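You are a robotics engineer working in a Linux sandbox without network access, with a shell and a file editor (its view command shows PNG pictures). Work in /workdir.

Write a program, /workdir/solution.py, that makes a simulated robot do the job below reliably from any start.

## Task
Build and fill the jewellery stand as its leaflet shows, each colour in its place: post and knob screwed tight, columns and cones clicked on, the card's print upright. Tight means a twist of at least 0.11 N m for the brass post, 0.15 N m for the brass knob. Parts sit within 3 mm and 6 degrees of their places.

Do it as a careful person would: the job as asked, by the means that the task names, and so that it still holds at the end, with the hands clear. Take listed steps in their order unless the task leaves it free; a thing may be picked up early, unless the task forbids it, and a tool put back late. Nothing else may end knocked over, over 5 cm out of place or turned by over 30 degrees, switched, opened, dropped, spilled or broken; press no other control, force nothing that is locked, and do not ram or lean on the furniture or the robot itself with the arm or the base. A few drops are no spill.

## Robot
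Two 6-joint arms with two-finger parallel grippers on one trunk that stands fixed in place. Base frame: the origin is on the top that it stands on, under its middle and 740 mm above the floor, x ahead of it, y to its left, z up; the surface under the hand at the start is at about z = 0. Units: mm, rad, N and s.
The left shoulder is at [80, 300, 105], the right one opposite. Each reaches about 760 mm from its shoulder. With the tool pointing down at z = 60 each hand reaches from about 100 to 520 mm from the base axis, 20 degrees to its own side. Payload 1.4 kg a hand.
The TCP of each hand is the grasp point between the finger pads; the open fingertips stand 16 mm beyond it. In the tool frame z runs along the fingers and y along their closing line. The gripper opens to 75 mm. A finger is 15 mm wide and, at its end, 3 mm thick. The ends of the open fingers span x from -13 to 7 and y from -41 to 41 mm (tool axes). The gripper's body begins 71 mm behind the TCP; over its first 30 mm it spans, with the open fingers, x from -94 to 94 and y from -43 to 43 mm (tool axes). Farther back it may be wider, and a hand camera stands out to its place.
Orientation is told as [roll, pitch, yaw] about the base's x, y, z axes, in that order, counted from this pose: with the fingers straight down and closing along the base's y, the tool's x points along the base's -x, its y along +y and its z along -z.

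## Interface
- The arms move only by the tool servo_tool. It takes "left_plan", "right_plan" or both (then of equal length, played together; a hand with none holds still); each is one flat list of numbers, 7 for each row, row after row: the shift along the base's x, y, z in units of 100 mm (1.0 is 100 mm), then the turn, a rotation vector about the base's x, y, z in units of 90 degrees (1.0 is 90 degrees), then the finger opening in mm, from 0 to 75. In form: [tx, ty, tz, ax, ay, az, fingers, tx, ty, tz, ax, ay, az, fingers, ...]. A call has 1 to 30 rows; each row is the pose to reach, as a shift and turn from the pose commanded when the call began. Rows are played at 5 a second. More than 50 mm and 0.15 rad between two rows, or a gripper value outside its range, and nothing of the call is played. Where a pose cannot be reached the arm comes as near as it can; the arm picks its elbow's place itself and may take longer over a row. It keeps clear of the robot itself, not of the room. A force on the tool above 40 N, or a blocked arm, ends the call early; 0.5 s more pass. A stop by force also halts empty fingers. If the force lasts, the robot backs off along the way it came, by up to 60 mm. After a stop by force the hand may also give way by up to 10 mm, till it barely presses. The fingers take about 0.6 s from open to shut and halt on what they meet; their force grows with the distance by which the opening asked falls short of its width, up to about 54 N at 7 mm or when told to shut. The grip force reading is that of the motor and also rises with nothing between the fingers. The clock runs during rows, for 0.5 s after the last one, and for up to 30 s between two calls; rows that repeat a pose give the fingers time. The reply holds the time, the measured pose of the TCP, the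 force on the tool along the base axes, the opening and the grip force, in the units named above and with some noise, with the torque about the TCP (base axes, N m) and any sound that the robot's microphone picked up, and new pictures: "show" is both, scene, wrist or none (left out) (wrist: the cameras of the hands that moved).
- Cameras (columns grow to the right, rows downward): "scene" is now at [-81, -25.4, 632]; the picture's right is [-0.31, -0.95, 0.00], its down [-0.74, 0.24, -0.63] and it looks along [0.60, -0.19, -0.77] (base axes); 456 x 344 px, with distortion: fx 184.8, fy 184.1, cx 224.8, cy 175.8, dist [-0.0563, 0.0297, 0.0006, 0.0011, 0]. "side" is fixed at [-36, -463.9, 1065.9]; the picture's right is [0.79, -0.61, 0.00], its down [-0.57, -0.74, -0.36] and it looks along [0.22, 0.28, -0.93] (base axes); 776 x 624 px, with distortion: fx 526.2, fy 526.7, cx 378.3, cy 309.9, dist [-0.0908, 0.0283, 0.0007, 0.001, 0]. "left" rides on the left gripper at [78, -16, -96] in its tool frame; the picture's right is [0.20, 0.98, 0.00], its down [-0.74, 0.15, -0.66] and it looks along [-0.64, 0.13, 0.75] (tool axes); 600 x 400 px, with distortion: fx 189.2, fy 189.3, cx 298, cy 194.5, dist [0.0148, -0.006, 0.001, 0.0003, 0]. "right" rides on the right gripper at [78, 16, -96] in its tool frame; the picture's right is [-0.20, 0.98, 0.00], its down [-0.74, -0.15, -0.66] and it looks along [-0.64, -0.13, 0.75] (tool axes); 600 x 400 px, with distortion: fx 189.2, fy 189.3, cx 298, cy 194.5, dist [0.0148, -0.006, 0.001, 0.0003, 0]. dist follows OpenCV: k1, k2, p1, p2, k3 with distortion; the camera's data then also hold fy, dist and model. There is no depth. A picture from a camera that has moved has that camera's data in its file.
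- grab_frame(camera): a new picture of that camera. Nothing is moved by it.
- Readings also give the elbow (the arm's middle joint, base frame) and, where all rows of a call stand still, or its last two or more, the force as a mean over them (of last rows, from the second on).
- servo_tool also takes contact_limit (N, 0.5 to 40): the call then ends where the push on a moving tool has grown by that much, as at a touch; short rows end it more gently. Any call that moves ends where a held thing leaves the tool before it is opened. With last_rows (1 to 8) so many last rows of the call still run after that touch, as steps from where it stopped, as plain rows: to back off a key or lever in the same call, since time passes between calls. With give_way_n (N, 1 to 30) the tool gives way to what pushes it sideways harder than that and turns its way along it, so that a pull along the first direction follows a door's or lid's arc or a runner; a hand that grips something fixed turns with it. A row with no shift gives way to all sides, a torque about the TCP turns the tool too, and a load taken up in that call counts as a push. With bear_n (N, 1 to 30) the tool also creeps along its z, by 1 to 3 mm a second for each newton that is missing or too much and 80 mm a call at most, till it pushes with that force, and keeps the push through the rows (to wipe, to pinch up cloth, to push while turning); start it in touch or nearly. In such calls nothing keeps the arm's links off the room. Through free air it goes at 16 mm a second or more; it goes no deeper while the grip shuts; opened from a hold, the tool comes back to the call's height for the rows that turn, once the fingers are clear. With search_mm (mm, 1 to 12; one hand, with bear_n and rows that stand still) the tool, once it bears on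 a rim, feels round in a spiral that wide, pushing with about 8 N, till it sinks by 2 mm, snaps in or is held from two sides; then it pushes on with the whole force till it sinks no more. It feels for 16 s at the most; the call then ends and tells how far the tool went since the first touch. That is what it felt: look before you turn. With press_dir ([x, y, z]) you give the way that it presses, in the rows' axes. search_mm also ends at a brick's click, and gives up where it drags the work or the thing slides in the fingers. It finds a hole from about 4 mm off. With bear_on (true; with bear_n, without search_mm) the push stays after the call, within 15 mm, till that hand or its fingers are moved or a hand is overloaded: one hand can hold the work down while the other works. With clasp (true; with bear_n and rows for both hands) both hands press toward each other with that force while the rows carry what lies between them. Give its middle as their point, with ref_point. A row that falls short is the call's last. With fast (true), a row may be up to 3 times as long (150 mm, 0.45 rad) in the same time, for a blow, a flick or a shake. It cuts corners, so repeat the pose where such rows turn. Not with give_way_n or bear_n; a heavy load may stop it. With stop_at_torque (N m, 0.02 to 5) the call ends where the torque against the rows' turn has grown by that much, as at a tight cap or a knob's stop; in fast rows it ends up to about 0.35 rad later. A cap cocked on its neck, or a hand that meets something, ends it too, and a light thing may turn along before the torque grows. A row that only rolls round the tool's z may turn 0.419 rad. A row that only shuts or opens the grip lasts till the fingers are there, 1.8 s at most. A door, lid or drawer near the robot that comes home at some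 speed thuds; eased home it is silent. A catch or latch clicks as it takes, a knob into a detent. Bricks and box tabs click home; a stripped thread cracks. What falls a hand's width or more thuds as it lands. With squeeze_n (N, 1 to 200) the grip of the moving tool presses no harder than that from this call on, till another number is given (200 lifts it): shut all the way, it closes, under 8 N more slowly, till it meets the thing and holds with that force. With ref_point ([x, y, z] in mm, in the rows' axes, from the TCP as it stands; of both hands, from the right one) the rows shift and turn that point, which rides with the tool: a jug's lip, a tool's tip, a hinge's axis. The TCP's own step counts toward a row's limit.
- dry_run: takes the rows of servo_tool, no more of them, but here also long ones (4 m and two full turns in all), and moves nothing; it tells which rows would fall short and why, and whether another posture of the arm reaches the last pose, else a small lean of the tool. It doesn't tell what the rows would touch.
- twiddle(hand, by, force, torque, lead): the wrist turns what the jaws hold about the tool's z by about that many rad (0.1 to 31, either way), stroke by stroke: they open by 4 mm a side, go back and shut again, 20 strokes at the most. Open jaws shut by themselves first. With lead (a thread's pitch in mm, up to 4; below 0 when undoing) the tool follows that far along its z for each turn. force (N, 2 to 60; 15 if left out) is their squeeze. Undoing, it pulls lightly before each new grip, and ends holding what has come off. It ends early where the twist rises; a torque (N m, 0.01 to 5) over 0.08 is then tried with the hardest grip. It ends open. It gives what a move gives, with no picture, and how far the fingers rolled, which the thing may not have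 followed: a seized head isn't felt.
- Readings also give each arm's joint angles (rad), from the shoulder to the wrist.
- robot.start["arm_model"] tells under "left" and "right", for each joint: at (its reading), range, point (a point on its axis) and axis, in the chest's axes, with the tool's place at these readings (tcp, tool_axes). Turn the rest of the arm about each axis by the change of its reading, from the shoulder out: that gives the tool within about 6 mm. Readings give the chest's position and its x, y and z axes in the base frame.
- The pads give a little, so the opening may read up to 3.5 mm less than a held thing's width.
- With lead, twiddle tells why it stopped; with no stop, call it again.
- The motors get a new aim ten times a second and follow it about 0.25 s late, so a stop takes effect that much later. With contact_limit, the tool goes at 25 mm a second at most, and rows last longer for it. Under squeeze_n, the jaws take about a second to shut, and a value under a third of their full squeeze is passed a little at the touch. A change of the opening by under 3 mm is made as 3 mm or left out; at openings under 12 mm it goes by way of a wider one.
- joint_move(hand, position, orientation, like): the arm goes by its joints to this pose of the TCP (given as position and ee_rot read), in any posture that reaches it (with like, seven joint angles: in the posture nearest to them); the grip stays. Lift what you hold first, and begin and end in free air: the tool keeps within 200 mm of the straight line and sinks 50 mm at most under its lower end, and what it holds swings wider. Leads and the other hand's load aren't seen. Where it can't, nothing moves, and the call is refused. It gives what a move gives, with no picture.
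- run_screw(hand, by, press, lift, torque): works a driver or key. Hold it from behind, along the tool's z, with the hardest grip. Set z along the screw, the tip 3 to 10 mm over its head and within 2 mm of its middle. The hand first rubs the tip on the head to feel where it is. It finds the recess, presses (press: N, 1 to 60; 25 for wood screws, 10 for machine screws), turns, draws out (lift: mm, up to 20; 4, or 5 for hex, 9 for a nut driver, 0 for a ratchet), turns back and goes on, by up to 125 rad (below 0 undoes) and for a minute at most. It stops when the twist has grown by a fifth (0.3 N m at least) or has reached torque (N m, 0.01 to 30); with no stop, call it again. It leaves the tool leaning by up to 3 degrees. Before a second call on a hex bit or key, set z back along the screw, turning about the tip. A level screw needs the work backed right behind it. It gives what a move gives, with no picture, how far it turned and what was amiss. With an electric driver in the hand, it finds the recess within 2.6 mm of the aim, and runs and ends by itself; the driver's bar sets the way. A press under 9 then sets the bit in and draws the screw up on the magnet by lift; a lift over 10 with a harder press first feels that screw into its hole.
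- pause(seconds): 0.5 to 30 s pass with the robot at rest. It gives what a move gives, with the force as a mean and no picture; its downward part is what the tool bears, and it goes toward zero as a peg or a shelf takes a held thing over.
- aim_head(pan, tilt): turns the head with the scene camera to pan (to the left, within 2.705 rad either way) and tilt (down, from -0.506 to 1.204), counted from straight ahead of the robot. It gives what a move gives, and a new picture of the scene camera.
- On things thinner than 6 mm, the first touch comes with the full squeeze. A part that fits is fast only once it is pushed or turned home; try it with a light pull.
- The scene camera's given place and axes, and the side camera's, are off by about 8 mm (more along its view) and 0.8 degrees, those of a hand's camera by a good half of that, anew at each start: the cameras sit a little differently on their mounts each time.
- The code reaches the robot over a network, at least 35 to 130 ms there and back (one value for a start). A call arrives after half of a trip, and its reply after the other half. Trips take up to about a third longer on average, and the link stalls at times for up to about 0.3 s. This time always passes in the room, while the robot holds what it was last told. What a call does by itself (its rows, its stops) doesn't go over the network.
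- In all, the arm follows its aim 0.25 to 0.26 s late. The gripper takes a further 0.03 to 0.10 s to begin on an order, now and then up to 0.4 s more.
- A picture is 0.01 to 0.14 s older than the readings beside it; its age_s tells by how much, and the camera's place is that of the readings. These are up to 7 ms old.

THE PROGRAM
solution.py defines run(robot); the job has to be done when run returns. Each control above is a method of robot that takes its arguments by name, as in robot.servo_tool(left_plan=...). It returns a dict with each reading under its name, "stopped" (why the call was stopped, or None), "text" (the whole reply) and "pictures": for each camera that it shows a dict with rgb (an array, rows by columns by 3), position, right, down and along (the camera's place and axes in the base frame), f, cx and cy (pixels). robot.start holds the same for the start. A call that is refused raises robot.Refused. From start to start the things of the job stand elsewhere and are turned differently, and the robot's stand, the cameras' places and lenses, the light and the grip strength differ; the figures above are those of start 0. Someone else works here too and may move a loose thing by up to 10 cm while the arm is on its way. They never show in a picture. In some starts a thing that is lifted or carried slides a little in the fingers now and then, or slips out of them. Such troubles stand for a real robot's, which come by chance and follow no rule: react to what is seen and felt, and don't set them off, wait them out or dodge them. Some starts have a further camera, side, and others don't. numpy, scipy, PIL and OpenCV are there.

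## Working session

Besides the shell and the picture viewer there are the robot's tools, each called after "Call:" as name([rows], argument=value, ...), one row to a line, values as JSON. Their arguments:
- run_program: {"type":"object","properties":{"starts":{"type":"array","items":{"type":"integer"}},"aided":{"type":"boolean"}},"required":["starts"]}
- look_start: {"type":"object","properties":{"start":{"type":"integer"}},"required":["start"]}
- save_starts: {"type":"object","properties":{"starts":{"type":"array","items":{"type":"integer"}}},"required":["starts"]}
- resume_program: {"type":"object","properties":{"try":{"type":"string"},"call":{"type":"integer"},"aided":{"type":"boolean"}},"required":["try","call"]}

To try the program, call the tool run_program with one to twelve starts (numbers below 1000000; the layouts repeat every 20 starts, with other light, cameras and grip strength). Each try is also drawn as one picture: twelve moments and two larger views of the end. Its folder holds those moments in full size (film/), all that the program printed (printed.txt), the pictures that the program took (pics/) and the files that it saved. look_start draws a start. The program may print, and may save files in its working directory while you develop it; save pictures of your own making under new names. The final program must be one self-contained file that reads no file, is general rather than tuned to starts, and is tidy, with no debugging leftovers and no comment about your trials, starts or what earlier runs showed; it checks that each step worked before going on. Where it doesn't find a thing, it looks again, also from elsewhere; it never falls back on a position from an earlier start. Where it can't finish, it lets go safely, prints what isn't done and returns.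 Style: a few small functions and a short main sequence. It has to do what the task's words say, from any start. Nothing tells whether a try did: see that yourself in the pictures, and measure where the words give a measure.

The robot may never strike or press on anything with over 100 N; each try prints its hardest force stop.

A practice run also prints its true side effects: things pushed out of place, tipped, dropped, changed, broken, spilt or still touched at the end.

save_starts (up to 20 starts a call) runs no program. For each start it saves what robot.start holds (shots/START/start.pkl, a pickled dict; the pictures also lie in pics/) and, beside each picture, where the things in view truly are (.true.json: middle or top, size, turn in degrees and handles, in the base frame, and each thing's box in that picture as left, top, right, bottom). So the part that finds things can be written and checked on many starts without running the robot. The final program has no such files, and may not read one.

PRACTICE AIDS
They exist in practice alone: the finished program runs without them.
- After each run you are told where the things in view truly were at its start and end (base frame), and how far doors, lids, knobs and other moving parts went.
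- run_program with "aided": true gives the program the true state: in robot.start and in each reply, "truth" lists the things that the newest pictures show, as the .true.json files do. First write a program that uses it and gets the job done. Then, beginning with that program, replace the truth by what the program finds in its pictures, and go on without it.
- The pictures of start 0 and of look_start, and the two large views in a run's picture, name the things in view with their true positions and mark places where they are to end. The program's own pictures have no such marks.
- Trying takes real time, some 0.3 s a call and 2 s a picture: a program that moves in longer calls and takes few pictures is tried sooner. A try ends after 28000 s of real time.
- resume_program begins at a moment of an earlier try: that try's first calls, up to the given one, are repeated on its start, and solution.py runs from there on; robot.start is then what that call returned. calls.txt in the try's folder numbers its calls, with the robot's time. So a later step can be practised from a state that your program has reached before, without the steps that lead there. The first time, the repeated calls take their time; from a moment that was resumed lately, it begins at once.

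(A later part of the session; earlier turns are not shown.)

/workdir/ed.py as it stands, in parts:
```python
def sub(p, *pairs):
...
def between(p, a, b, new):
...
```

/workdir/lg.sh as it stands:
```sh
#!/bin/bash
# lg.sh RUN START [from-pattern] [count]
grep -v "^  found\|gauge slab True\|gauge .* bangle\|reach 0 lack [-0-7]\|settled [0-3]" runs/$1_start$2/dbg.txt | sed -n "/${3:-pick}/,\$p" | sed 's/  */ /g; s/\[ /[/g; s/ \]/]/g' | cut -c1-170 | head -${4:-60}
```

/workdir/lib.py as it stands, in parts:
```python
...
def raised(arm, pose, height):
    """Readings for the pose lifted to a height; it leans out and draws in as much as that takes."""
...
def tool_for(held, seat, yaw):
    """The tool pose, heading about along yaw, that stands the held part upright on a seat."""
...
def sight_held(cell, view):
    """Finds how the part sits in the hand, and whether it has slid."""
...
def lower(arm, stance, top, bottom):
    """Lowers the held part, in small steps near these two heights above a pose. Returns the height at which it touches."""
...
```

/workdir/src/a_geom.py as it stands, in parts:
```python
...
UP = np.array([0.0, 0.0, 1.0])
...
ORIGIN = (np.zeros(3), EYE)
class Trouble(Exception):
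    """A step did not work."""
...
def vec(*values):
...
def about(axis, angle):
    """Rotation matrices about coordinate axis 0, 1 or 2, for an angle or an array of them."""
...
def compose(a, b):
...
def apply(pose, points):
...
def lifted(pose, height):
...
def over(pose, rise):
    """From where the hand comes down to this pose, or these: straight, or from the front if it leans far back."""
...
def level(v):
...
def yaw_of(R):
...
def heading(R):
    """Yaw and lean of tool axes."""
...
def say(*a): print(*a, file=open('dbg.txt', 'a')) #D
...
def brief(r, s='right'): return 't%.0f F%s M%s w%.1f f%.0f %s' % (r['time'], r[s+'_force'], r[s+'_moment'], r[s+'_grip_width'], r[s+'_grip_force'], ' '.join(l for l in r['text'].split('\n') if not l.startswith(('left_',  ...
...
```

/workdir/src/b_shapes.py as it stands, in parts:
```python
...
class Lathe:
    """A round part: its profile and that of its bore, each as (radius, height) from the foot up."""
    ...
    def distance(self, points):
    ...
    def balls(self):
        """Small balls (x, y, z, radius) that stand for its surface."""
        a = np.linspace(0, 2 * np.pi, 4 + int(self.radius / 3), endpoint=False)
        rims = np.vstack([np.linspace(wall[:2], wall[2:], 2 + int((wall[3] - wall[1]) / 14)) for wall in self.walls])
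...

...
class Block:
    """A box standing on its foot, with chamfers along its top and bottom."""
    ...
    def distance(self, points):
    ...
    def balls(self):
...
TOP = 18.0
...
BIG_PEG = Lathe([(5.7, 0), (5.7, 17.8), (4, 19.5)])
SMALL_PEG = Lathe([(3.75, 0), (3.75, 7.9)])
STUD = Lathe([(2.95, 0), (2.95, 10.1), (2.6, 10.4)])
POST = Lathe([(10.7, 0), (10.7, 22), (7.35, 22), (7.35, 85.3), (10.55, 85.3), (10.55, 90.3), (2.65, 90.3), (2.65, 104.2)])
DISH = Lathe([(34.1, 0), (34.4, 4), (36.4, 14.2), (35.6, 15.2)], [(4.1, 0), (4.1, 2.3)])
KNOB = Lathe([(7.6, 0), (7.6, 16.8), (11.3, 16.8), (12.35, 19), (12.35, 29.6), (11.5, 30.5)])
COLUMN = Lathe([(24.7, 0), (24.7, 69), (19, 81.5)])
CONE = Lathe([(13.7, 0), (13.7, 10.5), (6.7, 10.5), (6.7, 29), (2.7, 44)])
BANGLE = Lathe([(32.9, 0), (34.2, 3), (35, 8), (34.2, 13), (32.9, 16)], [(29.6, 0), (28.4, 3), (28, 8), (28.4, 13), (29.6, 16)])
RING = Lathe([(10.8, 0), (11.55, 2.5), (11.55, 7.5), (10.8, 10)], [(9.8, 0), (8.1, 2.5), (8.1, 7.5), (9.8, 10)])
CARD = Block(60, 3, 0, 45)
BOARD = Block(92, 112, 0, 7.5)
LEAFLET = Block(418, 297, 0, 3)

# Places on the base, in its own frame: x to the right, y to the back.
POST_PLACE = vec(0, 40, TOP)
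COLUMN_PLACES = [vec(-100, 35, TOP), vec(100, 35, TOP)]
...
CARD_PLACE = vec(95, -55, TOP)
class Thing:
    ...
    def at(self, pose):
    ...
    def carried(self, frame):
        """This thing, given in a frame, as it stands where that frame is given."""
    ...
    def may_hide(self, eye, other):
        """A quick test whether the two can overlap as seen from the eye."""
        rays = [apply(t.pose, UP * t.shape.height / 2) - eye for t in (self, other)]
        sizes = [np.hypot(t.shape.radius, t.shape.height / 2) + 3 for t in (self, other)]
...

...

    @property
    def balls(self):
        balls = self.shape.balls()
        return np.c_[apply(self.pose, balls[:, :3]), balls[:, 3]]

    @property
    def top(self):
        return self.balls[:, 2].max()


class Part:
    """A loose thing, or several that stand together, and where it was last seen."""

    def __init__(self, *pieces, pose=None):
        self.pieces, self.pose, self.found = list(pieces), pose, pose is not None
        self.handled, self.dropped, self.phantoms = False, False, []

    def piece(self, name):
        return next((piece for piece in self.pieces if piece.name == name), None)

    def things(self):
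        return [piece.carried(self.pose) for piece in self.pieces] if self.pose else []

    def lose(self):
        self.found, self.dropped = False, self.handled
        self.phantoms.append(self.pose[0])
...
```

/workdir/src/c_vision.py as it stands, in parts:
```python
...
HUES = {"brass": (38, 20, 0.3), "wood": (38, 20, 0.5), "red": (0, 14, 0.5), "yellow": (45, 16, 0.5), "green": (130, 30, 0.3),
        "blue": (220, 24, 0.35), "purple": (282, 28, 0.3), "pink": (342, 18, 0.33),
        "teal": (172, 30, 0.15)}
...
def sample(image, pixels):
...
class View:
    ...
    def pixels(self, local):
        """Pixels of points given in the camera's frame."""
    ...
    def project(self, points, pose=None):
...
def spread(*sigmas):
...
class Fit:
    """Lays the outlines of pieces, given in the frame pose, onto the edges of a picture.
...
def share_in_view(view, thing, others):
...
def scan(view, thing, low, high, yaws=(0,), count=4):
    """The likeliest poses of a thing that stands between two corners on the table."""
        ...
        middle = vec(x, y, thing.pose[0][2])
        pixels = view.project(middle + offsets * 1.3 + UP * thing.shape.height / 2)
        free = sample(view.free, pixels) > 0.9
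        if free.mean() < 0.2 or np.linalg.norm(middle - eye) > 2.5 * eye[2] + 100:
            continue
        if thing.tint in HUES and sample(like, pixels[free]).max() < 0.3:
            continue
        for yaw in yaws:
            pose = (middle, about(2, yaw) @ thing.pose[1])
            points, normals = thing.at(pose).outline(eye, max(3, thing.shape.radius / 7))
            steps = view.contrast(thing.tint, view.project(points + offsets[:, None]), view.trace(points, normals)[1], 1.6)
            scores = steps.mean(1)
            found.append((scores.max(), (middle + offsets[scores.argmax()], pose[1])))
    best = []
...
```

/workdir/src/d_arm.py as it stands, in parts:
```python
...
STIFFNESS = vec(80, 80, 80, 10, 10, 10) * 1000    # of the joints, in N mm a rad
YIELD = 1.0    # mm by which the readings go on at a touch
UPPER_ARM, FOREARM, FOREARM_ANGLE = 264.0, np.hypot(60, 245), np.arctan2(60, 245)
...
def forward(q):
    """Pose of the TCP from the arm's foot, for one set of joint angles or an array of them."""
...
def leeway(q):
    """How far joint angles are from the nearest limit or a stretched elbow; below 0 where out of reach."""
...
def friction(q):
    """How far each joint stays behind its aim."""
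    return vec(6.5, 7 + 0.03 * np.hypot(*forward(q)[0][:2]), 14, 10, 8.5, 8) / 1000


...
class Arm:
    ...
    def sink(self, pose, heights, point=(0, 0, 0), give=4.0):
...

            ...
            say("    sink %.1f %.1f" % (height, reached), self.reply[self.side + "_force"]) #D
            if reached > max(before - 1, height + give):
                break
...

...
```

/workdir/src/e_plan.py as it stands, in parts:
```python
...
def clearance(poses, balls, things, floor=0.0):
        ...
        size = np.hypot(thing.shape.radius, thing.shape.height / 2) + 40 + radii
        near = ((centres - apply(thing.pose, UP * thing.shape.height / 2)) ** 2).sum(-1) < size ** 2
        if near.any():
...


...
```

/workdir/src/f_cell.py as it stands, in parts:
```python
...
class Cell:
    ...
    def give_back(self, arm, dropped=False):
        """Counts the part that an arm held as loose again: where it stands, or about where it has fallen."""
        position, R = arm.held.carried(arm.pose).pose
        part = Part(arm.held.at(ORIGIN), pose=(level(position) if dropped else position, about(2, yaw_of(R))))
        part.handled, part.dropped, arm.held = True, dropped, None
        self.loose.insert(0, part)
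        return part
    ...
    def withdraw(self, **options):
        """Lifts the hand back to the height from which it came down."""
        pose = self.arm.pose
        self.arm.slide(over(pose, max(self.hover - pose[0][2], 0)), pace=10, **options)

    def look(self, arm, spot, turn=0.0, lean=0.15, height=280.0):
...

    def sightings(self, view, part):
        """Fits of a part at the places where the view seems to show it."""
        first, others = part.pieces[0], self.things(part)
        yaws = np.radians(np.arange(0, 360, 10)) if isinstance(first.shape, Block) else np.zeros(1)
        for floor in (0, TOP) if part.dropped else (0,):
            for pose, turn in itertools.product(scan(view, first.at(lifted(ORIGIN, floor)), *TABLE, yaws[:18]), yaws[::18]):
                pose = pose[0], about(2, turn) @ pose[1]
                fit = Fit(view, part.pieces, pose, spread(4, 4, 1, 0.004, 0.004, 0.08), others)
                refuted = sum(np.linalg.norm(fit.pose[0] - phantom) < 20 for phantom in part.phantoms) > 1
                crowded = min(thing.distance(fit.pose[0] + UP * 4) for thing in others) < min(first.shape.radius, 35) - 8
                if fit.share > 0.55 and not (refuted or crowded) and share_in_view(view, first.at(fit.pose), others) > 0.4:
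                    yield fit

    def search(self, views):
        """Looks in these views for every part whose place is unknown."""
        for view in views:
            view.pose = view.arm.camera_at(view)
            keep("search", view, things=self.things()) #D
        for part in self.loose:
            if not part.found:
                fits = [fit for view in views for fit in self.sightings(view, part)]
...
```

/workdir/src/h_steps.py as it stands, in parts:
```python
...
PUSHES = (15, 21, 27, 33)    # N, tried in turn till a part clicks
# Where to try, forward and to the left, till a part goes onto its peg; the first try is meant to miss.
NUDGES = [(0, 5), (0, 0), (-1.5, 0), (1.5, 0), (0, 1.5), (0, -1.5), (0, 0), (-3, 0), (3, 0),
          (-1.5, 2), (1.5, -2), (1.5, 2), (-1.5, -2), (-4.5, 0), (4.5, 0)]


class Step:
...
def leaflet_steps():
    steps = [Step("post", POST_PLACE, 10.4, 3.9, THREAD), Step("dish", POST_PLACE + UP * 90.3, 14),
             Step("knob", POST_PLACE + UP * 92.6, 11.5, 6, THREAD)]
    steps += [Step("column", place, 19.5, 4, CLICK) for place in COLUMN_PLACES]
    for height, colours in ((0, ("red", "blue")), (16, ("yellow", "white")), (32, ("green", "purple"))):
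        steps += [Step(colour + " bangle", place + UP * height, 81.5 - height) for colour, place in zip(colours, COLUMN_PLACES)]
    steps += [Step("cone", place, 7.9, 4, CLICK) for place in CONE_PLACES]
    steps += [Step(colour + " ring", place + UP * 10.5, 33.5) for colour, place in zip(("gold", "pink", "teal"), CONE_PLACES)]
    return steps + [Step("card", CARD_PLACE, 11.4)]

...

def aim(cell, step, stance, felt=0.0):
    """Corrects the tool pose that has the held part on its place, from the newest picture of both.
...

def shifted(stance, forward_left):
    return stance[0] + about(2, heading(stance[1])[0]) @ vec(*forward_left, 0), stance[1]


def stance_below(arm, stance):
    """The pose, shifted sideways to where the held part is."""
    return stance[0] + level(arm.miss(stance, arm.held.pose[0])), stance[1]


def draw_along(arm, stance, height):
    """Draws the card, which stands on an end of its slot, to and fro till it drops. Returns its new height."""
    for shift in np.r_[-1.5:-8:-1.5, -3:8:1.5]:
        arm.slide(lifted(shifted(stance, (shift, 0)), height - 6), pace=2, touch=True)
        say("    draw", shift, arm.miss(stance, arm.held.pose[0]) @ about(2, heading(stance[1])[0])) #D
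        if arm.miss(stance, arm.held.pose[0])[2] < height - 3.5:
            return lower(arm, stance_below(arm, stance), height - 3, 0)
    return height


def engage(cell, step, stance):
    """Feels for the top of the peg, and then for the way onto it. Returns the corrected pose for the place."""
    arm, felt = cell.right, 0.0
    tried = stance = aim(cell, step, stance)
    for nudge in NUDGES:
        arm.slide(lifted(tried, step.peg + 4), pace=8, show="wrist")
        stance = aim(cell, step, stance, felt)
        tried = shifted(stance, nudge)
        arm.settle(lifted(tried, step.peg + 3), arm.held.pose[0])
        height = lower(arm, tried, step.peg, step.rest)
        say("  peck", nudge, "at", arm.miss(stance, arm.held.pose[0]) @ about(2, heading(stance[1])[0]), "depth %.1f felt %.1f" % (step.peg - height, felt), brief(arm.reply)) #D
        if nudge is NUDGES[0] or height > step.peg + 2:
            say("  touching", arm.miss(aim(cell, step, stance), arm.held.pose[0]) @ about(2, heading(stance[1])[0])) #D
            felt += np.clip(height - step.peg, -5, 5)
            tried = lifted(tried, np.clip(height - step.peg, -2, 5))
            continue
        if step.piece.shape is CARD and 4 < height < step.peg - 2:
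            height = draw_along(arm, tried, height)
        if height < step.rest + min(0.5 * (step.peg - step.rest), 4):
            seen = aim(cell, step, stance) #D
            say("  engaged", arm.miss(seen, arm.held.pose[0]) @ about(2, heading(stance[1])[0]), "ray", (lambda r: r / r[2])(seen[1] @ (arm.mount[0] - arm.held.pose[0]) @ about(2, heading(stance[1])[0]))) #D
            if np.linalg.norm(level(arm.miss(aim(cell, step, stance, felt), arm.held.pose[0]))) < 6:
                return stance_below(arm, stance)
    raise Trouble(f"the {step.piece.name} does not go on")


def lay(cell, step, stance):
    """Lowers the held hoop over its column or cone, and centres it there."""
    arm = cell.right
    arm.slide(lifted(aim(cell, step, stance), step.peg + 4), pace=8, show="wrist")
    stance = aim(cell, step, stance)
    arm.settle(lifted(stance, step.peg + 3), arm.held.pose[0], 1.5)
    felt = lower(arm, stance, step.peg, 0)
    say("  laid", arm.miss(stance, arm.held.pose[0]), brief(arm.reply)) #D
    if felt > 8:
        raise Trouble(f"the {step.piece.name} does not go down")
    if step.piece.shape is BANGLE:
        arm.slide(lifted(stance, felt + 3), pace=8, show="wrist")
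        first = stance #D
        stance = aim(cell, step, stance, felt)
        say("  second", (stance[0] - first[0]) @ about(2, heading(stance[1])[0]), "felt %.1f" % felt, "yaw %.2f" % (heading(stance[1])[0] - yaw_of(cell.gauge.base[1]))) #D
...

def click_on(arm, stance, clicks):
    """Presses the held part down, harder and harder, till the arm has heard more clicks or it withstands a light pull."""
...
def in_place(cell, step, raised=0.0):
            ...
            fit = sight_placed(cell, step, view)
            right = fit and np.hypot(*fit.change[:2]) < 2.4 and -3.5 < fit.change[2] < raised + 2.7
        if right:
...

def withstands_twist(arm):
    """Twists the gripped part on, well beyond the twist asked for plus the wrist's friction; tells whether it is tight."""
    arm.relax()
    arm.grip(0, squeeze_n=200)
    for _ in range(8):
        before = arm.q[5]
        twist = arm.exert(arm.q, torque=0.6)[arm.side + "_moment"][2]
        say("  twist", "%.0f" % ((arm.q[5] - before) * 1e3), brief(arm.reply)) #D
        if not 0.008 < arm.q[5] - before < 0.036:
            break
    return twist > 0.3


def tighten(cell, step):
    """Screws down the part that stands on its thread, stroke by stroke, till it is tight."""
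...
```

```bash
cd /workdir; python3 - <<'E'
import re,glob,collections,numpy as np
num=lambda s:[float(x) for x in re.findall(r'-?\d+\.?\d*',s)]
D=collections.defaultdict(list); free=[]
for f in sorted(glob.glob('runs/017_start*/dbg.txt')):
    L=open(f).read().split('\n')
    for i,l in enumerate(L):
        if l.startswith(('put ','pick ')): name=l.split()[1] if 'bangle' not in l and 'ring' not in l else l.split()[2]
        if l.startswith('    sink') and not L[i+1].startswith('    sink'):
            k=L[i+1].split()[0] if L[i+1].startswith('  ') else 'aside'
            a=num(l); D[k,name].append((a[4],a[1]))
        elif l.startswith('    sink') and L[i+1].startswith('    sink') and num(L[i+1])[1]<num(l)[1]-1.5: free.append(num(l)[4])
for k,v in sorted(D.items()):
    v=np.array(v); o=np.argsort(v[:,0])
    print(k,len(v),'F pct',np.percentile(v[:,0],[0,10,50,90,100]).round(1),'low:',[(a,b) for a,b in v[o][:7].tolist() if a<4])
print('free',len(free),np.percentile(free,[1,10,50,90,99,99.9]))
E
python3 an.py 017 2>/dev/null | head -40
```

```text
('STOP', 'bangle') 1 F pct [4.1 4.1 4.1 4.1 4.1] low: []
('STOP', 'ring') 1 F pct [2.5 2.5 2.5 2.5 2.5] low: [(2.5, 21.7)]
('floor', 'bangle') 62 F pct [-0.7  1.6  6.5  8.6 10.7] low: [(-0.7, 16.0), (-0.4, 1.4), (-0.3, 5.9), (0.8, -1.3), (1.1, 12.5), (1.3, 15.2), (1.6, 10.3)]
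('floor', 'dish') 10 F pct [4.2 5.5 6.6 7.5 7.9] low: []
('floor', 'ring') 34 F pct [ 3.   6.2  8.2 11.8 14.6] low: [(3.0, -4.8)]
('laid', 'bangle') 42 F pct [0.7 4.5 6.4 8.7 9.4] low: [(0.7, 1.1), (1.1, 73.0), (1.4, -2.0)]
('laid', 'ring') 22 F pct [ 5.5  5.9  7.8  9.5 10.8] low: []
('peck', 'card') 19 F pct [ 7.2  7.9  9.3 10.9 11.7] low: []
('peck', 'column') 37 F pct [ 3.5  5.2  7.   8.9 10.7] low: [(3.5, 18.8), (3.5, -0.2)]
('peck', 'cone') 48 F pct [ 3.   4.8  8.4 12.2 22.1] low: [(3.0, -1.8), (3.2, -1.8), (3.4, -1.9)]
('peck', 'dish') 44 F pct [ 1.7  3.8  5.8  9.  11.3] low: [(1.7, 13.1), (3.2, -2.6), (3.5, 12.6), (3.5, 12.8), (3.8, -1.8), (3.8, 11.8), (3.8, 12.1)]
('peck', 'knob') 24 F pct [3.4 3.8 5.8 9.  9.4] low: [(3.4, 10.0), (3.7, 10.4), (3.7, 10.5)]
('peck', 'post') 32 F pct [ 0.5  2.7  6.4  9.  10. ] low: [(0.5, 7.6), (0.9, -2.7), (2.6, 9.4), (2.6, 1.0), (3.4, 10.1), (3.6, 1.0)]
('reach', 'bangle') 19 F pct [-0.8  2.4  6.8  9.9 12.5] low: [(-0.8, 9.4), (0.5, 4.9), (2.9, 6.8)]
('reach', 'column') 1 F pct [3.9 3.9 3.9 3.9 3.9] low: [(3.9, -4.3)]
('reach', 'cone') 1 F pct [3.3 3.3 3.3 3.3 3.3] low: [(3.3, 1.0)]
('reach', 'post') 1 F pct [6.7 6.7 6.7 6.7 6.7] low: []
('reach', 'ring') 16 F pct [5.6 6.4 8.  9.1 9.5] low: []
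free 1083 [-0.4     0.8     1.7     2.5     3.218   6.2852]
engaged card       n 6 [ 3.2  0.2 -0.1 -1.8 -0.8  1.1  0.2 -2.1] sd [1.2 0.5 0.6 0.4 1.2 0.8 0.2 1.1]
engaged column     n11 [ 2.   0.5  0.  -0.4  1.6 -0.2 -0.1  1.5] sd [0.  0.3 0.4 0.3 0.4 0.2 0.4 0.3]
engaged cone       n18 [ 2.7  1.  -0.1 -0.8  2.2 -0.8 -0.   1.6] sd [0.8 1.7 0.7 2.1 2.1 0.7 0.6 1.3]
engaged dish       n10 [ 4.4  2.5  0.2 -2.2  1.9  0.5  0.3  0.2] sd [2.5 0.8 0.3 0.4 0.6 0.6 0.3 0.4]
engaged knob       n10 [ 2.4  1.8  0.2  5.2 -0.3  3.4  0.1  4.7] sd [0.8 0.3 0.5 0.2 0.3 0.6 0.2 0.3]
engaged post       n10 [ 3.2  2.   0.1  1.5  1.   1.2 -0.3  2.6] sd [1.  1.8 0.5 1.8 0.4 0.4 0.1 1.5]
floor bangleL      n13 [2.5] sd [4.7] max [18.5]
floor bangleLwhite n 9 [3.7] sd [5.4] max [15.]
floor bangleR      n34 [3.3] sd [3.6] max [17.7]
floor bangleRwhite n 6 [1.1] sd [0.4] max [1.6]
floor dishR        n10 [0.] sd [0.4] max [0.8]
floor ringL        n16 [-0.1] sd [2.4] max [7.8]
floor ringR        n18 [-0.2] sd [1.9] max [4.8]
second             n41 [ 1.3  0.1 -1.7 -0.1] sd [1.8 0.8 1.7 1.2] max [3.8 1.9 4.  2.4]
touch card         n 6 [-0.5  0.1  0.2 -0.8] sd [0.6 0.2 0.4 1.2] max [1.3 0.3 0.9 2.1]
touch column       n12 [-0.3 -0.2  0.2  1.1] sd [0.3 0.3 0.2 1.5] max [0.6 0.9 0.7 3.7]
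touch cone         n18 [-0.3 -0.2  0.2  1.5] sd [0.4 0.5 0.3 3.5] max [1.1 1.6 0.7 6.4]
touch dish         n10 [ 0.  -0.4  0.   1.9] sd [0.5 0.5 0.4 0.6] max [0.7 1.6 0.8 2.6]
touch knob         n10 [ 0.9 -0.3 -0.4 -0.3] sd [0.4 0.2 0.3 0.3] max [1.7 0.7 0.8 0.7]
touch post         n10 [-0.8 -0.6  0.3  1. ] sd [1.  0.4 0.4 0.4] max [2.8 1.3 1.  1.5]
```

```bash
cd /workdir; ./lg.sh 017 2 "pick white" 75 | grep -v "^ sink"
```

```text
pick white bangle left [471.2 129.2 -1.5] cost 0.0 t1379
 sight white bangle [249] [273] [-2.8 -0.6 1.5 0.1 -1.3 -0.1]
 sight white bangle [258] [287] [-0.5 -0.1 0.8 -0.3 0.2 -0.]
 floor 9.4
 down [-1. -0.8 -2.4] t1401 F[-3.3, 2.8, -0.7] M[0.03, 0.01, 0.05] w75.0 f0 
 shut t1403 F[-5.6, 3.0, -0.5] M[0.0, -0.02, 0.05] w0.0 f46 
TROUBLE Trouble('the fingers have not got the white bangle') t1405
pick white bangle left [470.4 125.4 -1.3] cost 0.0 t1410
 sight white bangle [258] [293] [-2.6 -1.1 1.3 -0.9 -2. -0.1]
 sight white bangle [241] [281] [-0.1 0.2 0.9 0.9 -0.9 0.]
 floor 8.4
 down [-0.5 -0.8 -0.3] t1431 F[-0.5, 0.9, 1.8] M[-0.02, -0.06, -0.04] w75.0 f0 
 shut t1433 F[-0.6, -0.4, 3.2] M[0.05, 0.0, -0.02] w0.0 f44 
TROUBLE Trouble('the fingers have not got the white bangle') t1440
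 sight white bangle [37] [277] [44.1 24.2 4.8 -0.2 -0.4 -0.1]
 sight pink ring [0] [123] [0. 0. 0. 0. 0. 0.]
 sight teal ring [0] [123] [3.9 1.8 0.2 -0. 0. -0.]
 sight pink ring [10] [125] [4.8 6.4 0.4 0. -0. 0.]
TROUBLE Trouble('the white bangle is not to be found') t1595
 sight white bangle [57] [325] [8.8 27.5 0.2 -0.3 0.1 -0.]
pick white bangle left [267.1 238.7 -1.5] cost 0.0 t1650
 sight white bangle [267] [278] [0.4 -1.6 1.4 1.8 1.2 -0.2]
 sight white bangle [280] [289] [-0.7 0.1 0.1 0.7 1.3 0.]
 floor 0.4
 down [-0.7 -0.2 2.7] t1668 F[-0.9, -1.1, 10.1] M[0.28, -0.06, 0.01] w74.4 f0 
 shut t1670 F[-1.1, -0.2, 8.6] M[-0.11, 0.12, 0.02] w68.1 f60 
 held [148] [191] [0. 0.4 0.2 -3.6 12.6 0.6] [148] [0. 0.4 0.2 -3.6 12.7 0.6] w 68.1
aside white bangle left [125. 0. 0.] gap 45
 held [136] [193] [-0.2 0.4 0.5 -2.4 1.9 0.3] [140] [-0.2 0.4 0.5 -2.3 1.7 0.3] w 68.1
pick white bangle right [125.7 1.9 2.9] cost 1.3 t1701
 sight white bangle [266] [307] [-0.9 -0.7 -0.5 0.3 5.3 0.2]
 sight white bangle [243] [313] [-0.1 -0.5 -0.1 -1.8 3.4 0.1]
 floor 1.2
 down [-1.5 -0.1 0.2] t1720 F[0.5, 0.2, -2.7] M[0.04, 0.04, 0.05] w75.0 f0 
 shut t1722 F[0.7, 1.4, 0.2] M[0.03, 0.02, 0.05] w68.1 f61 
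 held [132] [222] [-1.4 -0.2 1.9 -4.1 0.4 0.4] [130] [-1.4 -0.2 2. -3.9 -0.9 0.4] w 68.1
put white bangle t1723
 held [67] [131] [-0.3 -0.4 0.3 -5.4 24.4 0.5] [68] [-0.2 -0.4 0.2 -5.3 26.2 0.5] w 68.1
 held [69] [121] [-0.6 -0.2 0.2 -4.4 -3. 0.4] [69] [0.5 -0.1 -3.1 3. -42.1 -0.2] w 68.1
```

```bash
cd /workdir; grep -n "fell short" -B14 -A6 runs/017_start4/dbg.txt | sed 's/  */ /g' | cut -c1-260; cat vw.py
```

```text
902- engaged [-0.7 -0.4 1.2] ray [-0.9 0.1 1. ]
903- gauge slab True 247 306 [-1.1 -0.3 0.2 2. 1.9 -1.8]
904- held [51] [51] [ 0.9 -0.2 -0.4 4.3 13. -0.6] [52] [ 1.1 -0.2 -1.2 3.4 23.3 -0.5] w 12.4
905- press 15 [-0.2 1.7 -2. ] t1623 F[2.1, 1.3, 12.5] M[0.09, 0.0, -0.01] w12.4 f51 
906- press 21 [-1. 0.8 -3.3] t1625 F[0.7, 0.5, 16.9] M[0.17, -0.07, -0.03] w12.4 f51 heard: snap
907- gauge slab True 325 371 [ 0.4 1.4 0. 4.5 -0.8 3.3]
908- placed cone [98] [102] [ 0.3 0.1 0.3 5.2 -0.6 -0.1]
909- reach 3 lack 2 [ 135.4 -348.9 100.7] yaw -0.68 lean -0.11 top 154
910-pick cone right [ 126.4 -326.6 -0.1] cost 6.2 t1638
911- reach 3 lack 0 [ 128.7 -330.6 30.3] yaw -1.05 lean -0.50 top 69
912- sight cone [85] [85] [-5.7 3. 1.9 -0.4 0.1 0. ]
913- sight cone [81] [81] [-0.3 -0.4 0.7 -0.1 0.2 -0. ]
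914- settled 1 [-0.2 0.9 0.4] [ -5.3 -7. -0.7 -0.9 5.1 -10.1]
915- STOP t1648 F[-0.9, -0.7, 1.3] M[0.06, 0.02, -0.05] w39.4 f0 right hand out of reach, approached as far as the arm can: row 5 (row 5: the arm would meet the robot's body; short by 8.0 mm and 0.0 rad)
916:TROUBLE Trouble('the arm fell short') t1650
917- reach 0 lack 0 [ 230.8 -273.3 201. ] yaw 0.22 lean 0.30 top 206
918- gauge slab True 774 889 [ 1.3 -1.8 -0.9 -3.5 1.4 1.7]
919- reach 2 lack 0 [ 141.1 -337.3 100.7] yaw -0.08 lean -0.11 top 103
920-pick cone right [ 120.4 -324. 2.5] cost 6.7 t1661
921- reach 24 lack 0 [ 125.5 -329. 34.4] yaw -0.79 lean -0.80 top 71
922- sight cone [79] [79] [ 1. -1.4 1. -0.1 -0. 0. ]
import lib, pickle, glob, sys
from lib import *
from mont import mont
def unflat(x):
    if isinstance(x, tuple) and len(x) == 5 and isinstance(x[0], str):
        return Thing(x[1], getattr(lib, x[2][0]) if x[2] else OTHER[x[1]], x[3], *x[4])
    return [unflat(y) for y in x] if isinstance(x, list) else x
OTHER = {t.name: t.shape for t in robot_parts()}; OTHER['unseen parts'] = Block(1, 1, 0, 1)
def views(run, n, tags=None, names=None, limit=10**6, close=False):
    out, f = [], open(f'runs/{run}_start{n}/views.pkl', 'rb')
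    while True:
        try: tag, t, pic, pose, free, k = pickle.load(f)
        except EOFError: return out
        if len(out) >= limit: return out
        if tags and tag not in tags: continue
        if names and not ('pieces' in k and any(x in k['pieces'][0][1] for x in ([names] if isinstance(names, str) else names))): continue
        if close and np.ndim(k.get('doubt', 0)) == 0 and k.get('doubt', 0) >= 10: continue
        pic['rgb'] = cv2.imdecode(pic['rgb'], 1); v = View(pic, pose); v.free = cv2.imdecode(free, 0).astype(np.float32)
        v.tag, v.t, v.k = tag, t, {a: unflat(b) for a, b in k.items()}
        v.name = v.k['pieces'][0].name if 'pieces' in v.k else ''
        out.append(v)
def crop(v, sets, z=4, size=110, at=None, gain=1.0):
    """sets: list of (things, colour)"""
    t = sets[0][0][0] if sets else None
    c = v.project(apply(t.pose, UP * t.shape.height / 2)) if at is None else at
    x0, y0 = int(np.clip(c[0] - size / 2, 0, 600 - size)), int(np.clip(c[1] - size / 2, 0, 400 - size))
    im = cv2.resize(np.uint8(np.clip(v.picture['rgb'][y0:y0 + size, x0:x0 + size, ::-1] * gain, 0, 255)), None, fx=z, fy=z, interpolation=cv2.INTER_CUBIC)
    for things, col in sets:
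        for t in things:
            for a in v.project(t.outline(v.pose[0], 2.5)[0]):
                if abs(a).max() < 2000: cv2.circle(im, tuple(np.round((a - [x0, y0] + .5) * z - .5).astype(int)), 1, col, -1)
    return im
def show(V, z=4, size=110, cols=3, fit=True):
    ims = []
    for v in V:
        k = v.k; sets = [([p.carried(k['pose']) for p in k['pieces']], (0, 0, 255))]
        if fit:
            d = k['doubt'] if np.ndim(k['doubt']) else spread(k['doubt'], k['doubt'], min(k['doubt'], 3), .004, .004, k['doubt'] / 200)
            f = locate(v, k['pieces'], k['pose'], d, k['others']); sets.append(([p.carried(f.pose) for p in k['pieces']], (0, 255, 0)))
        ims.append(crop(v, sets, z, size))
    mont(ims, 'v/m.png', cols, 1, ['%s %s t%.0f' % (v.tag, v.name, v.t) for v in V])
if __name__ == '__main__':
    run, n, tag, name = sys.argv[1:5]; a = [int(x) for x in sys.argv[5:]] + [0, 6, 4, 110, 3, 1][len(sys.argv) - 5:]
    V = views(run, n, [tag], name)
    print(len(V)); show(V[a[0]:a[1]], a[2], a[3], a[4], a[5])
```

```bash
cd /workdir; grep -n "DROPPED" -B14 -A12 runs/017_start18/dbg.txt | sed 's/  */ /g' | cut -c1-200; grep -l DROPPED runs/015*/dbg.txt; grep -h "DROPPED" -B9 -A3 runs/015*/dbg.txt | sed 's/  */ /g' | cut -c1-200 | head -40; grep "SLID" runs/01[56]*/dbg.txt | cut -c1-170 | sed 's/  */ /g' | head -20
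```

```text
421- reach 0 lack 4 [ 421. -460.3 182.9] yaw -0.37 lean 0.28 top 182
422-pick column right [ 497.2 -466.1 1.7] cost 2.4 t850
423- reach 0 lack 0 [ 496.9 -466. 52.8] yaw -0.26 lean 0.30 top 109
424- sight column [218] [221] [ 1.3 -0.7 0.9 3.1 -1.1 1.3]
425- sight column [217] [219] [-2. -0.7 -0.8 -0.5 1. -0.1]
426- settled 4 [1.7 1.3 1.5] [-0.2 -4.5 -8.4 1.1 -2.2 2.2]
427- settled 0 [-0.2 -0.9 -1.5] [-0.2 -4.5 -8.4 1.1 -2.2 2.2]
428- down [ 0.4 -1. 1.4] t865 F[2.6, -0.3, 1.3] M[0.07, 0.04, -0.03] w75.0 f0 
429- shut t867 F[0.8, 1.3, 2.1] M[0.02, 0.03, -0.04] w48.3 f54 
430- held [57] [130] [ 0.2 -0.2 1.9 -1.9 14.9 0.7] SLID [172] [10.4 -0.1 34. -4.6 13.2 1.5] w 47.8
431-put column t870
432- reach 0 lack 0 [ 379.7 -335. 103.1] yaw 0.26 lean 0.31 top 156
433- STOP t874 F[0.6, -0.6, 0.5] M[-0.02, -0.01, -0.04] w0.0 f42 stopped in row 7 (right hand): the held thing left the tool; the commanded pose is now the measured one
434-TROUBLE Trouble('stopped in row 7 (right hand): the held thing left the tool; the commanded pose is now the measured one') t875
435:DROPPED column [ 390.2 -341.7 158.8]
436- reach 0 lack 0 [ 244.7 -281.1 200. ] yaw 0.21 lean 0.30 top 199
437- gauge slab True 788 870 [ 0.2 -2.1 -0.2 -3.2 0.5 -0.7]
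438- gauge slab True 712 794 [ 0.1 -1.5 -0.3 -3.1 -0.2 -0.8]
439- placed column [4] [161] [-0. -0.1 -3.2 1.1 -0.6 0. ]
440- reach 0 lack 0 [ 353.7 -368.7 143. ] yaw 0.39 lean 0.30 top 142
441- gauge slab True 634 683 [-0.4 -1.6 -0.7 -7.7 -3.3 1.6]
442- placed column [0] [200] [-0. 0. 0.1 0. -0.1 0. ]
443- reach 0 lack 0 [ 338.2 -330.9 143. ] yaw -0.61 lean 0.30 top 142
444- gauge slab True 272 290 [ 0.3 -1.6 -0.6 -4.5 2.5 -2. ]
445- placed column [23] [203] [ 0.4 0.1 16.4 -3.7 3.3 -0.1]
446- reach 0 lack 0 [ 350.4 -357.2 170.1] yaw -0.13 lean 0.15 top 170
447- sight column [51] [146] [ 7.9 -19.4 7. 32.2 47.4 -1.5]
runs/015_start11/dbg.txt
 sight knob [58] [103] [-0.9 0.5 1. -0.1 0.2 -0. ]
 settled 1 [ 0.7 0.2 -0.1] [-0.4 -3.1 -3.4 1.5 -2. 4.2]
 down [-0.2 0.5 -0.7] t361 F[-0.2, -0.3, 2.2] M[0.05, 0.06, 0.09] w44.9 f0 
 shut t362 F[-2.3, 0.6, 3.3] M[0.01, -0.03, 0.05] w24.6 f51 
 held [37] [41] [-0.8 -0.3 -0.7 5.2 -6.7 -0.9] [37] [ -0.7 -0.3 -0.9 5.1 -10.8 -0.8] w 24.6
put knob t364
 reach 0 lack 0 [ 365.2 -236.1 138.4] yaw 0.26 lean 0.19 top 207
 STOP t366 F[0.1, -0.5, -0.7] M[-0.01, 0.0, -0.02] w0.0 f34 heard: thud stopped in row 5 (right hand): the held thing left the tool; the commanded pose is now the measured one
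TROUBLE Trouble('stopped in row 5 (right hand): the held thing left the tool; the commanded pose is now the measured one') t367
DROPPED knob [ 265.4 -471. 203.6]
 reach 0 lack -15 [ 234.8 -273.9 205.2] yaw 0.24 lean 0.30 top 209
 gauge slab True 640 720 [-0.1 0.6 -0.8 -0.5 3.3 0.6]
 reach 0 lack -15 [ 221.3 -455.5 176.3] yaw -0.70 lean 0.15 top 179
runs/015_start13/dbg.txt: held [55] [140] [ 2.4 -1.4 -0.5 -5.2 -19.6 2.9] SLID [140] [ 10.4 -0.3 7.3 -1.9 143.1 1.3] w 20.4
runs/015_start6/dbg.txt: held [64] [138] [ 1.9 -0.4 1.3 -1.1 7.4 0.7] SLID [109] [ 5.1 -0.6 8.7 2.6 -50.7 -1. ] w 48.1
runs/015_start8/dbg.txt: held [92] [234] [ 3.1 0. -1.9 -1. -170.2 0.2] SLID [242] [ 3.6 -0.7 0.2 -17.2 -291.6 -0.7] w 68.3
```

```bash
cd /workdir; cp -r src src_017; cat > e1.py <<'E'
from ed import *
sub('src/d_arm.py',
 ("vec(6.5, 7 + 0.03 * np.hypot(*forward(q)[0][:2]), 14, 10, 8.5, 8) / 1000", "vec(6.3, 7 + 0.03 * np.hypot(*forward(q)[0][:2]), 13.5, 11.5, 9.3, 10) / 1000"),
 ("YIELD = 1.0    # mm by which the readings go on at a touch", "TOUCH, YIELD = 3.5, 1.0    # N that tell a touch from the joints' friction, and mm by which the readings go on at it"),
 ("            if reached > max(before - 1, height + give):", "            if reached > max(before - 1, height + give) and self.reply[self.side + \"_force\"][2] > TOUCH:"))
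sub('src/f_cell.py',
 ('''        """Lifts the hand back to the height from which it came down."""
        pose = self.arm.pose
        self.arm.slide(over(pose, max(self.hover - pose[0][2], 0)), pace=10, **options)
''', '''        """Lifts the hand back to the height from which it came down, straight if it can."""
        arm, top = self.arm, over(self.arm.pose, max(self.hover - self.arm.pose[0][2], 0))
        straight = leeway(arm.joints_for(top)) > 0
        arm.follow(arm.line(top) if straight else [raised(arm, arm.pose, self.hover)], pace=10, **options)
'''))
sub('src/b_shapes.py',
 ("SMALL_PEG = Lathe([(3.75, 0), (3.75, 7.9)])", "SMALL_PEG = Lathe([(3.75, 0), (3.75, 7.9)])"))
sub('src/h_steps.py',
 ('''# Where to try, forward and to the left, till a part goes onto its peg; the first try is meant to miss.
NUDGES = [(0, 5), (0, 0), (-1.5, 0), (1.5, 0), (0, 1.5), (0, -1.5), (0, 0), (-3, 0), (3, 0),
          (-1.5, 2), (1.5, -2), (1.5, 2), (-1.5, -2), (-4.5, 0), (4.5, 0)]
''', '''# Where to try, forward and to the left, till a part goes onto its peg.
NUDGES = [(0, 0), (0, 0), (-1.5, 0), (1.5, 0), (0, 1.5), (0, -1.5), (0, 0), (-3, 0), (3, 0),
          (-1.5, 2), (1.5, -2), (1.5, 2), (-1.5, -2), (-4.5, 0), (4.5, 0)]
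# How much nearer to the camera than their outlines show the parts are when held.
NEARER = {POST: 1.2, DISH: 0.5, KNOB: 2.5, COLUMN: 0, BANGLE: -0.3, CONE: -0.5, RING: -1.2, CARD: 1}
'''),
 ('''Step("post", POST_PLACE, 10.4, 3.9, THREAD), Step("dish", POST_PLACE + UP * 90.3, 14),''', '''Step("post", POST_PLACE, 11.4, 3.9, THREAD), Step("dish", POST_PLACE + UP * 90.3, 16),'''),
 ('Step("knob", POST_PLACE + UP * 92.6, 11.5, 6, THREAD)', 'Step("knob", POST_PLACE + UP * 92.6, 11.3, 6, THREAD)'),
 ('Step("column", place, 19.5, 4, CLICK)', 'Step("column", place, 21, 3, CLICK)'),
 ('Step("cone", place, 7.9, 4, CLICK)', 'Step("cone", place, 10, 2.5, CLICK)'),
 ('Step("card", CARD_PLACE, 11.4)', 'Step("card", CARD_PLACE, 11)'))
between('src/h_steps.py', 'def aim(', 'def stance_below', '''def shifted(stance, forward_left):
    return stance[0] + about(2, heading(stance[1])[0]) @ vec(*forward_left, 0), stance[1]


def aim(cell, step, stance):
    """Corrects the tool pose that has the held part on its place, from the newest picture of both."""
    arm = cell.right
    view = arm.view()
    base = cell.sight_base(view, [arm.held.carried(arm.pose)])
    if not base:
        raise Trouble("the base is not where it was")
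    sight_held(cell, view)
    stance = tool_for(arm.held, compose(base, step.piece.pose), heading(stance[1])[0])
    return shifted(stance, (NEARER[arm.held.shape], 0))


''')
between('src/h_steps.py', 'def engage(', 'def click_on', '''def engage(cell, step, stance):
    """Lowers the held part by sight, and here and there round that aim, till it goes onto its peg. Returns that pose."""
    arm = cell.right
    tried = stance = aim(cell, step, stance)
    for nudge in NUDGES:
        arm.slide(lifted(tried, step.peg + 5), pace=8, show="wrist")
        stance = aim(cell, step, stance)
        tried = shifted(stance, nudge)
        arm.settle(lifted(tried, step.peg + 4), arm.held.pose[0])
        height = lower(arm, tried, step.peg, step.rest)
        say("  peck", nudge, "at", arm.miss(stance, arm.held.pose[0]) @ about(2, heading(stance[1])[0]), "depth %.1f" % (step.peg - height), brief(arm.reply)) #D
        if step.piece.shape is CARD and 4 < height < step.peg - 1.5:
            height = draw_along(arm, tried, height)
        if height < step.rest + min(0.5 * (step.peg - step.rest), 4):
            off = arm.miss(aim(cell, step, stance), arm.held.pose[0])
            say("  engaged", off @ about(2, heading(stance[1])[0])) #D
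            if np.linalg.norm(level(off)) < 5:
                return stance_below(arm, stance)
    raise Trouble(f"the {step.piece.name} does not go on")


def lay(cell, step, stance):
    """Lowers the held hoop over its column or cone, and centres it there."""
    arm = cell.right
    arm.slide(lifted(aim(cell, step, stance), step.peg + 4), pace=8, show="wrist")
    stance = aim(cell, step, stance)
    arm.settle(lifted(stance, step.peg + 3), arm.held.pose[0], 1.5)
    height = lower(arm, stance, step.peg, 0)
    say("  laid", arm.miss(stance, arm.held.pose[0]), brief(arm.reply)) #D
    if height > 8:
        raise Trouble(f"the {step.piece.name} does not go down")
    if step.piece.shape is BANGLE:
        arm.slide(lifted(stance, height + 3), pace=8, show="wrist")
        first = stance #D
        stance = aim(cell, step, stance)
        say("  second", (stance[0] - first[0]) @ about(2, heading(stance[1])[0]), "felt %.1f" % height, "yaw %.2f" % (heading(stance[1])[0] - yaw_of(cell.gauge.base[1]))) #D
        arm.settle(lifted(stance, 1.5), arm.held.pose[0])
        say("  centred", arm.miss(stance, arm.held.pose[0]), brief(arm.reply)) #D


''')
sub('src/h_steps.py',
 ("            right = fit and np.hypot(*fit.change[:2]) < 2.4 and -3.5 < fit.change[2] < raised + 2.7",
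  "            play = 4 if step.piece.shape is RING else 2.3    # a ring that is round its cone is centred by it\n"
  "            right = fit and np.hypot(*fit.change[:2]) < play and -3.5 < fit.change[2] < raised + 2.7"))
between('src/h_steps.py', 'def withstands_twist', 'def tighten', '''def withstands_twist(arm):
    """Twists the gripped part on in small turns. Tells whether it took well over the twist asked for plus the wrist's friction."""
    arm.relax()
    arm.grip(0, squeeze_n=200)
    (position, R), twists = arm.pose, []
    while len(twists) < 16 and all(0.16 < twist < 0.42 for twist in twists):
        before = arm.q[5] #D
        q = arm.joints_for((position, about(2, heading(arm.pose[1])[0] - heading(R)[0]) @ R))
        twists.append(arm.exert(np.r_[q[:5], arm.q[5] - arm.bias[5]], torque=0.7)[arm.side + "_moment"][2])
        say("  twist", "%.0f" % ((arm.q[5] - before) * 1e3), brief(arm.reply)) #D
    return twists[-1] >= 0.42 or min(twists) > 0.16 and np.mean(twists[-8:]) > 0.27


''')
E
python3 e1.py; cat src/z_main.py dev_tail.py > x7.py; ./build.sh x7.py; cat sf.py | head -30; cat mont.py; ls
```

```text
from vw import *
import bench
from scipy.spatial import cKDTree
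np.set_printoptions(precision=2)
def jointfit(make,x0,views,sig,reaches=(4,3,3,2,2,2,1.5),halo=.3):
    """make(x)->shape; v.B prior pose, v.D doubt, v.O others, v.tint; per-view pose and halo are marginalised"""
    x0=np.array(x0,float);x=x0.copy();sig=np.array(sig,float)
    for v in views: v.ch=None
    for reach in reaches:
        H=np.diag(1/sig**2);g=(x-x0)/sig**2;res=[];sh=[];ha=[]
        Ds=[make(x+e*.05) for e in np.eye(len(x))];S0=make(x)
        for v in views:
            p=Thing('x',S0,v.tint);f=Fit(v,[p],v.B,v.D,v.O,reaches=(reach,),start=v.ch);v.ch=f.change;v.f=f;sh.append(f.share);ha.append(f.halo[0])
            if f.share<.35: continue
            t=p.at(f.pose);P,N=open_outline(v,t,v.O,t.shape.step)
            px,o=v.trace(P,N);fo,w=v.edges(t.tint,px,o,reach);r=((px-fo)*o).sum(1)+f.halo[0];J=np.zeros((len(P),len(x)))
            for k,d in enumerate(Ds):
                P2,N2=Thing('x',d,v.tint,*f.pose).outline(v.pose[0],t.shape.step)
                j=cKDTree(np.c_[P2,N2*5]).query(np.c_[P,N*5])[1]
                P2=P+N*((P2[j]-P)*(N+N2[j])/2).sum(1)[:,None]
                J[:,k]=np.clip(((v.project(P2)-px)*o).sum(1)/.05,-4,4)
            push=np.stack([((v.project(P+.01*e)-px)*o).sum(1) for e in EYE],1)/.01
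            w=np.sqrt(w/(1+(4*r/reach)**2))/EDGE_NOISE;Jx=J*w[:,None];Jp=np.c_[push,np.cross(P-f.pose[0],push),np.ones(len(P))]*w[:,None];b=r*w
            W=block_diag(np.linalg.inv(v.D),1/halo**2);C=np.linalg.inv(Jp.T@Jp+W);res.append(b)
            H+=Jx.T@Jx-Jx.T@Jp@C@Jp.T@Jx;g+=Jx.T@b-Jx.T@Jp@C@(Jp.T@b+W@np.r_[v.ch,f.halo[0]])
        x=x-np.linalg.solve(H,g)
    b=np.concatenate(res);print(len(res),'rms',np.sqrt((b[b!=0]**2).mean()).round(2),'share',np.mean(sh).round(2),'halo',np.mean(ha).round(2),np.std(ha).round(2),x,'+-',np.sqrt(np.diag(np.linalg.inv(H))))
    return x
def gather(runs,name,tags=('sight',),per=4):
    V=[]
import sys,cv2,numpy as np
def mont(ims,out,cols=3,scale=1.0,labels=None):
    ims=[cv2.resize(i,None,fx=scale,fy=scale,interpolation=cv2.INTER_CUBIC if scale>1 else cv2.INTER_AREA) for i in ims]
    h=max(i.shape[0] for i in ims);w=max(i.shape[1] for i in ims)
    rows=(len(ims)+cols-1)//cols
    g=np.zeros((rows*h,cols*w,3),np.uint8)
    for k,i in enumerate(ims):
        i=i.copy()
        if labels: cv2.putText(i,str(labels[k]),(3,14),0,0.5,(0,255,255),1)
        g[k//cols*h:k//cols*h+i.shape[0],k%cols*w:k%cols*w+i.shape[1]]=i
    cv2.imwrite(out,g)
if __name__=='__main__':
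    d,cols,scale=sys.argv[1],int(sys.argv[2]),float(sys.argv[3])
    import glob
    fs=[glob.glob(f'runs/{d}*/pics/{n}*.png')[0] for n in sys.argv[4:]]
    mont([cv2.imread(f) for f in fs],'v/m.png',cols,scale,sys.argv[4:])
D.pkl
Derr.pkl
F.pkl
G.pkl
V.pkl
__pycache__
an.py
an1.py
an2.py
an3.py
base0.py
base1.py
bench.py
body.py
build.sh
calls.py
cam.py
dev.py
dev_tail.py
devlog.py
e1.py
ed.py
eng.py
err1.py
fing.py
fr.py
fr2.py
hull.py
kin.py
leaf.py
lg.sh
lib.py
lib0.py
lib_015.py
lp.py
mont.py
mount.pkl
pics
replay.py
runs
sf.py
shapefit.py
shots
solution.py
src
src_015
src_017
src_old3
start0
sv.py
t1.py
t10.py
t11.py
t12.py
t13.py
t14.py
t15.py
t16.py
t2.py
t3.py
t4.py
t5.py
t6.py
t7.py
t8.py
t9.py
t_plan.py
v
vw.py
x1.py
x2.py
x2b.py
x3.py
x4.py
x4b.py
x5.py
x6.py
x7.py
x8.py
```

```bash
cd /workdir; cat > e2.py <<'E'
from ed import *
sub('src/b_shapes.py',
 ('''LEAFLET = Block(418, 297, 0, 3)
''', '''LEAFLET = Block(418, 297, 0, 3)
# The tilts at which the parts can come to rest after a fall.
TILTS = {POST: [1.57], DISH: [1.4, np.pi], KNOB: [1.45, np.pi], COLUMN: [1.57, np.pi], BANGLE: [1.57], CONE: [1.89], RING: [1.57]}
'''),
 ('''    @property
    def top(self):
        return self.balls[:, 2].max()
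''', '''    @property
    def top(self):
        return self.balls[:, 2].max()

    @property
    def bottom(self):
        return self.balls[:, 2].min()

    @property
    def middle(self):
        return apply(self.pose, UP * self.shape.height / 2)

    @property
    def tilt(self):
        return np.arccos(np.clip(self.pose[1][2, 2], -1, 1))

    @property
    def fallen(self):
        return self.tilt > 0.6

    def resting(self, tilt, floor):
        """This thing at a tilt on a floor of this height."""
        tilted = self.at((np.zeros(3), about(1, tilt)))
        return self.at(lifted(tilted.pose, floor - tilted.bottom))
'''),
 ("rays = [apply(t.pose, UP * t.shape.height / 2) - eye for t in (self, other)]", "rays = [t.middle - eye for t in (self, other)]"),
 ("a = np.linspace(0, 2 * np.pi, 4 + int(self.radius / 3), endpoint=False)", "a = np.linspace(0, 2 * np.pi, 4 * (2 + int(self.radius / 15)), endpoint=False)"))
sub('src/e_plan.py', ("centres - apply(thing.pose, UP * thing.shape.height / 2)", "centres - thing.middle"))
sub('src/c_vision.py',
 ('''        pixels = view.project(middle + offsets * 1.3 + UP * thing.shape.height / 2)
''', '''        pixels = view.project(level(middle) + offsets * 1.3 + UP * thing.middle[2])
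'''),
 ('''        if thing.tint in HUES and sample(like, pixels[free]).max() < 0.3:
''', '''        if thing.tint != "light" and np.ptp(sample(like, pixels[free])) < 0.3:
'''),
 ('''            pose = (middle, about(2, yaw) @ thing.pose[1])
''', '''            pose = (middle - about(2, yaw) @ level(thing.middle), about(2, yaw) @ thing.pose[1])
'''),
 ("found.append((scores.max(), (middle + offsets[scores.argmax()], pose[1])))", "found.append((scores.max(), (pose[0] + offsets[scores.argmax()], pose[1])))"))
sub('src/f_cell.py',
 ('''        position, R = arm.held.carried(arm.pose).pose
        part = Part(arm.held.at(ORIGIN), pose=(level(position) if dropped else position, about(2, yaw_of(R))))
        part.handled, part.dropped, arm.held = True, dropped, None
''', '''        thing = arm.held.carried(arm.pose)
        dropped = dropped or thing.tilt > 0.15
        part = Part(thing.at(ORIGIN), pose=(level(thing.middle) if dropped else thing.pose[0], about(2, yaw_of(thing.pose[1]))))
        part.handled, part.dropped, arm.held = True, dropped, None
'''))
between('src/f_cell.py', '    def sightings(', '    def search(', '''    def sightings(self, view, part):
        """Fits of a part at the places where the view seems to show it; if it was dropped, also fallen over or on the base."""
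        first, others = part.pieces[0], self.things(part)
        tilts = [0] + TILTS.get(first.shape, []) * part.dropped
        for tilt, floor in itertools.product(tilts, [0] + [TOP] * part.dropped):
            count = 18 if isinstance(first.shape, Block) else max(12, int(first.shape.height / 3)) if 0 < tilt < 3 else 1
            ends = (0, np.pi) if isinstance(first.shape, Block) else (0,)
            corners = (self.gauge.base[0][:2] - [110, 165], self.gauge.base[0][:2] + [110, 165]) if floor else TABLE
            poses = scan(view, first.resting(tilt, floor), *corners, np.arange(count) * 2 * np.pi / count / len(ends))
            for (position, R), end in itertools.product(poses, ends):
                doubt = spread(4, 4, 2, 0.06, 0.06, 0.15) if tilt else spread(4, 4, 1, 0.004, 0.004, 0.08)
                fit = Fit(view, part.pieces, (position, about(2, end) @ R), doubt, others)
                thing = first.at(fit.pose)
                refuted = sum(np.linalg.norm(fit.pose[0] - phantom) < 20 for phantom in part.phantoms) > 1
                inside = thing.middle if tilt else fit.pose[0] + UP * 4
                crowded = min(other.distance(inside) for other in others) < min(first.shape.radius, 35) - 8 - 99 * part.dropped
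                if fit.share > 0.55 and not (refuted or crowded) and share_in_view(view, thing, others) > 0.4:
                    yield fit

''')
E
python3 e2.py; sed -n 1,40p x6.py
```

```text
def run(robot):
    a=Arm(robot,'right');a.follow([raised(a,a.pose,200)])
    a.follow([a.joints_for((a.foot+about(2,-.5)@vec(260,0,160),hand_axes(-.5,.2)))]);rng=np.random.default_rng(0);out=[]
    while len(out)<260:
        b=rng.uniform(-1.6,1.4);r=rng.uniform(50,150);pose=(a.foot+about(2,b)@vec(r,0,rng.uniform(18,130)),hand_axes(b+rng.uniform(-2,2),rng.uniform(-.7,.4)))
        q=a.joints_for(pose)
        if leeway(q)<.02: continue
        path=a.aim+(q-a.aim)*np.r_[.1,.2,.3,np.linspace(.4,1,27)][:,None]
        steps=[difference(forward(x),forward(a.aim)) for x in path]
        r=robot.dry_run(right_plan=[float(x) for s in steps for x in (*s[:3]/100,*s[3:]/(np.pi/2),40)])
        out.append((path,{k:v for k,v in r.items() if k!='pictures'}))
    pickle.dump(out,open('dry.pkl','wb'))
```

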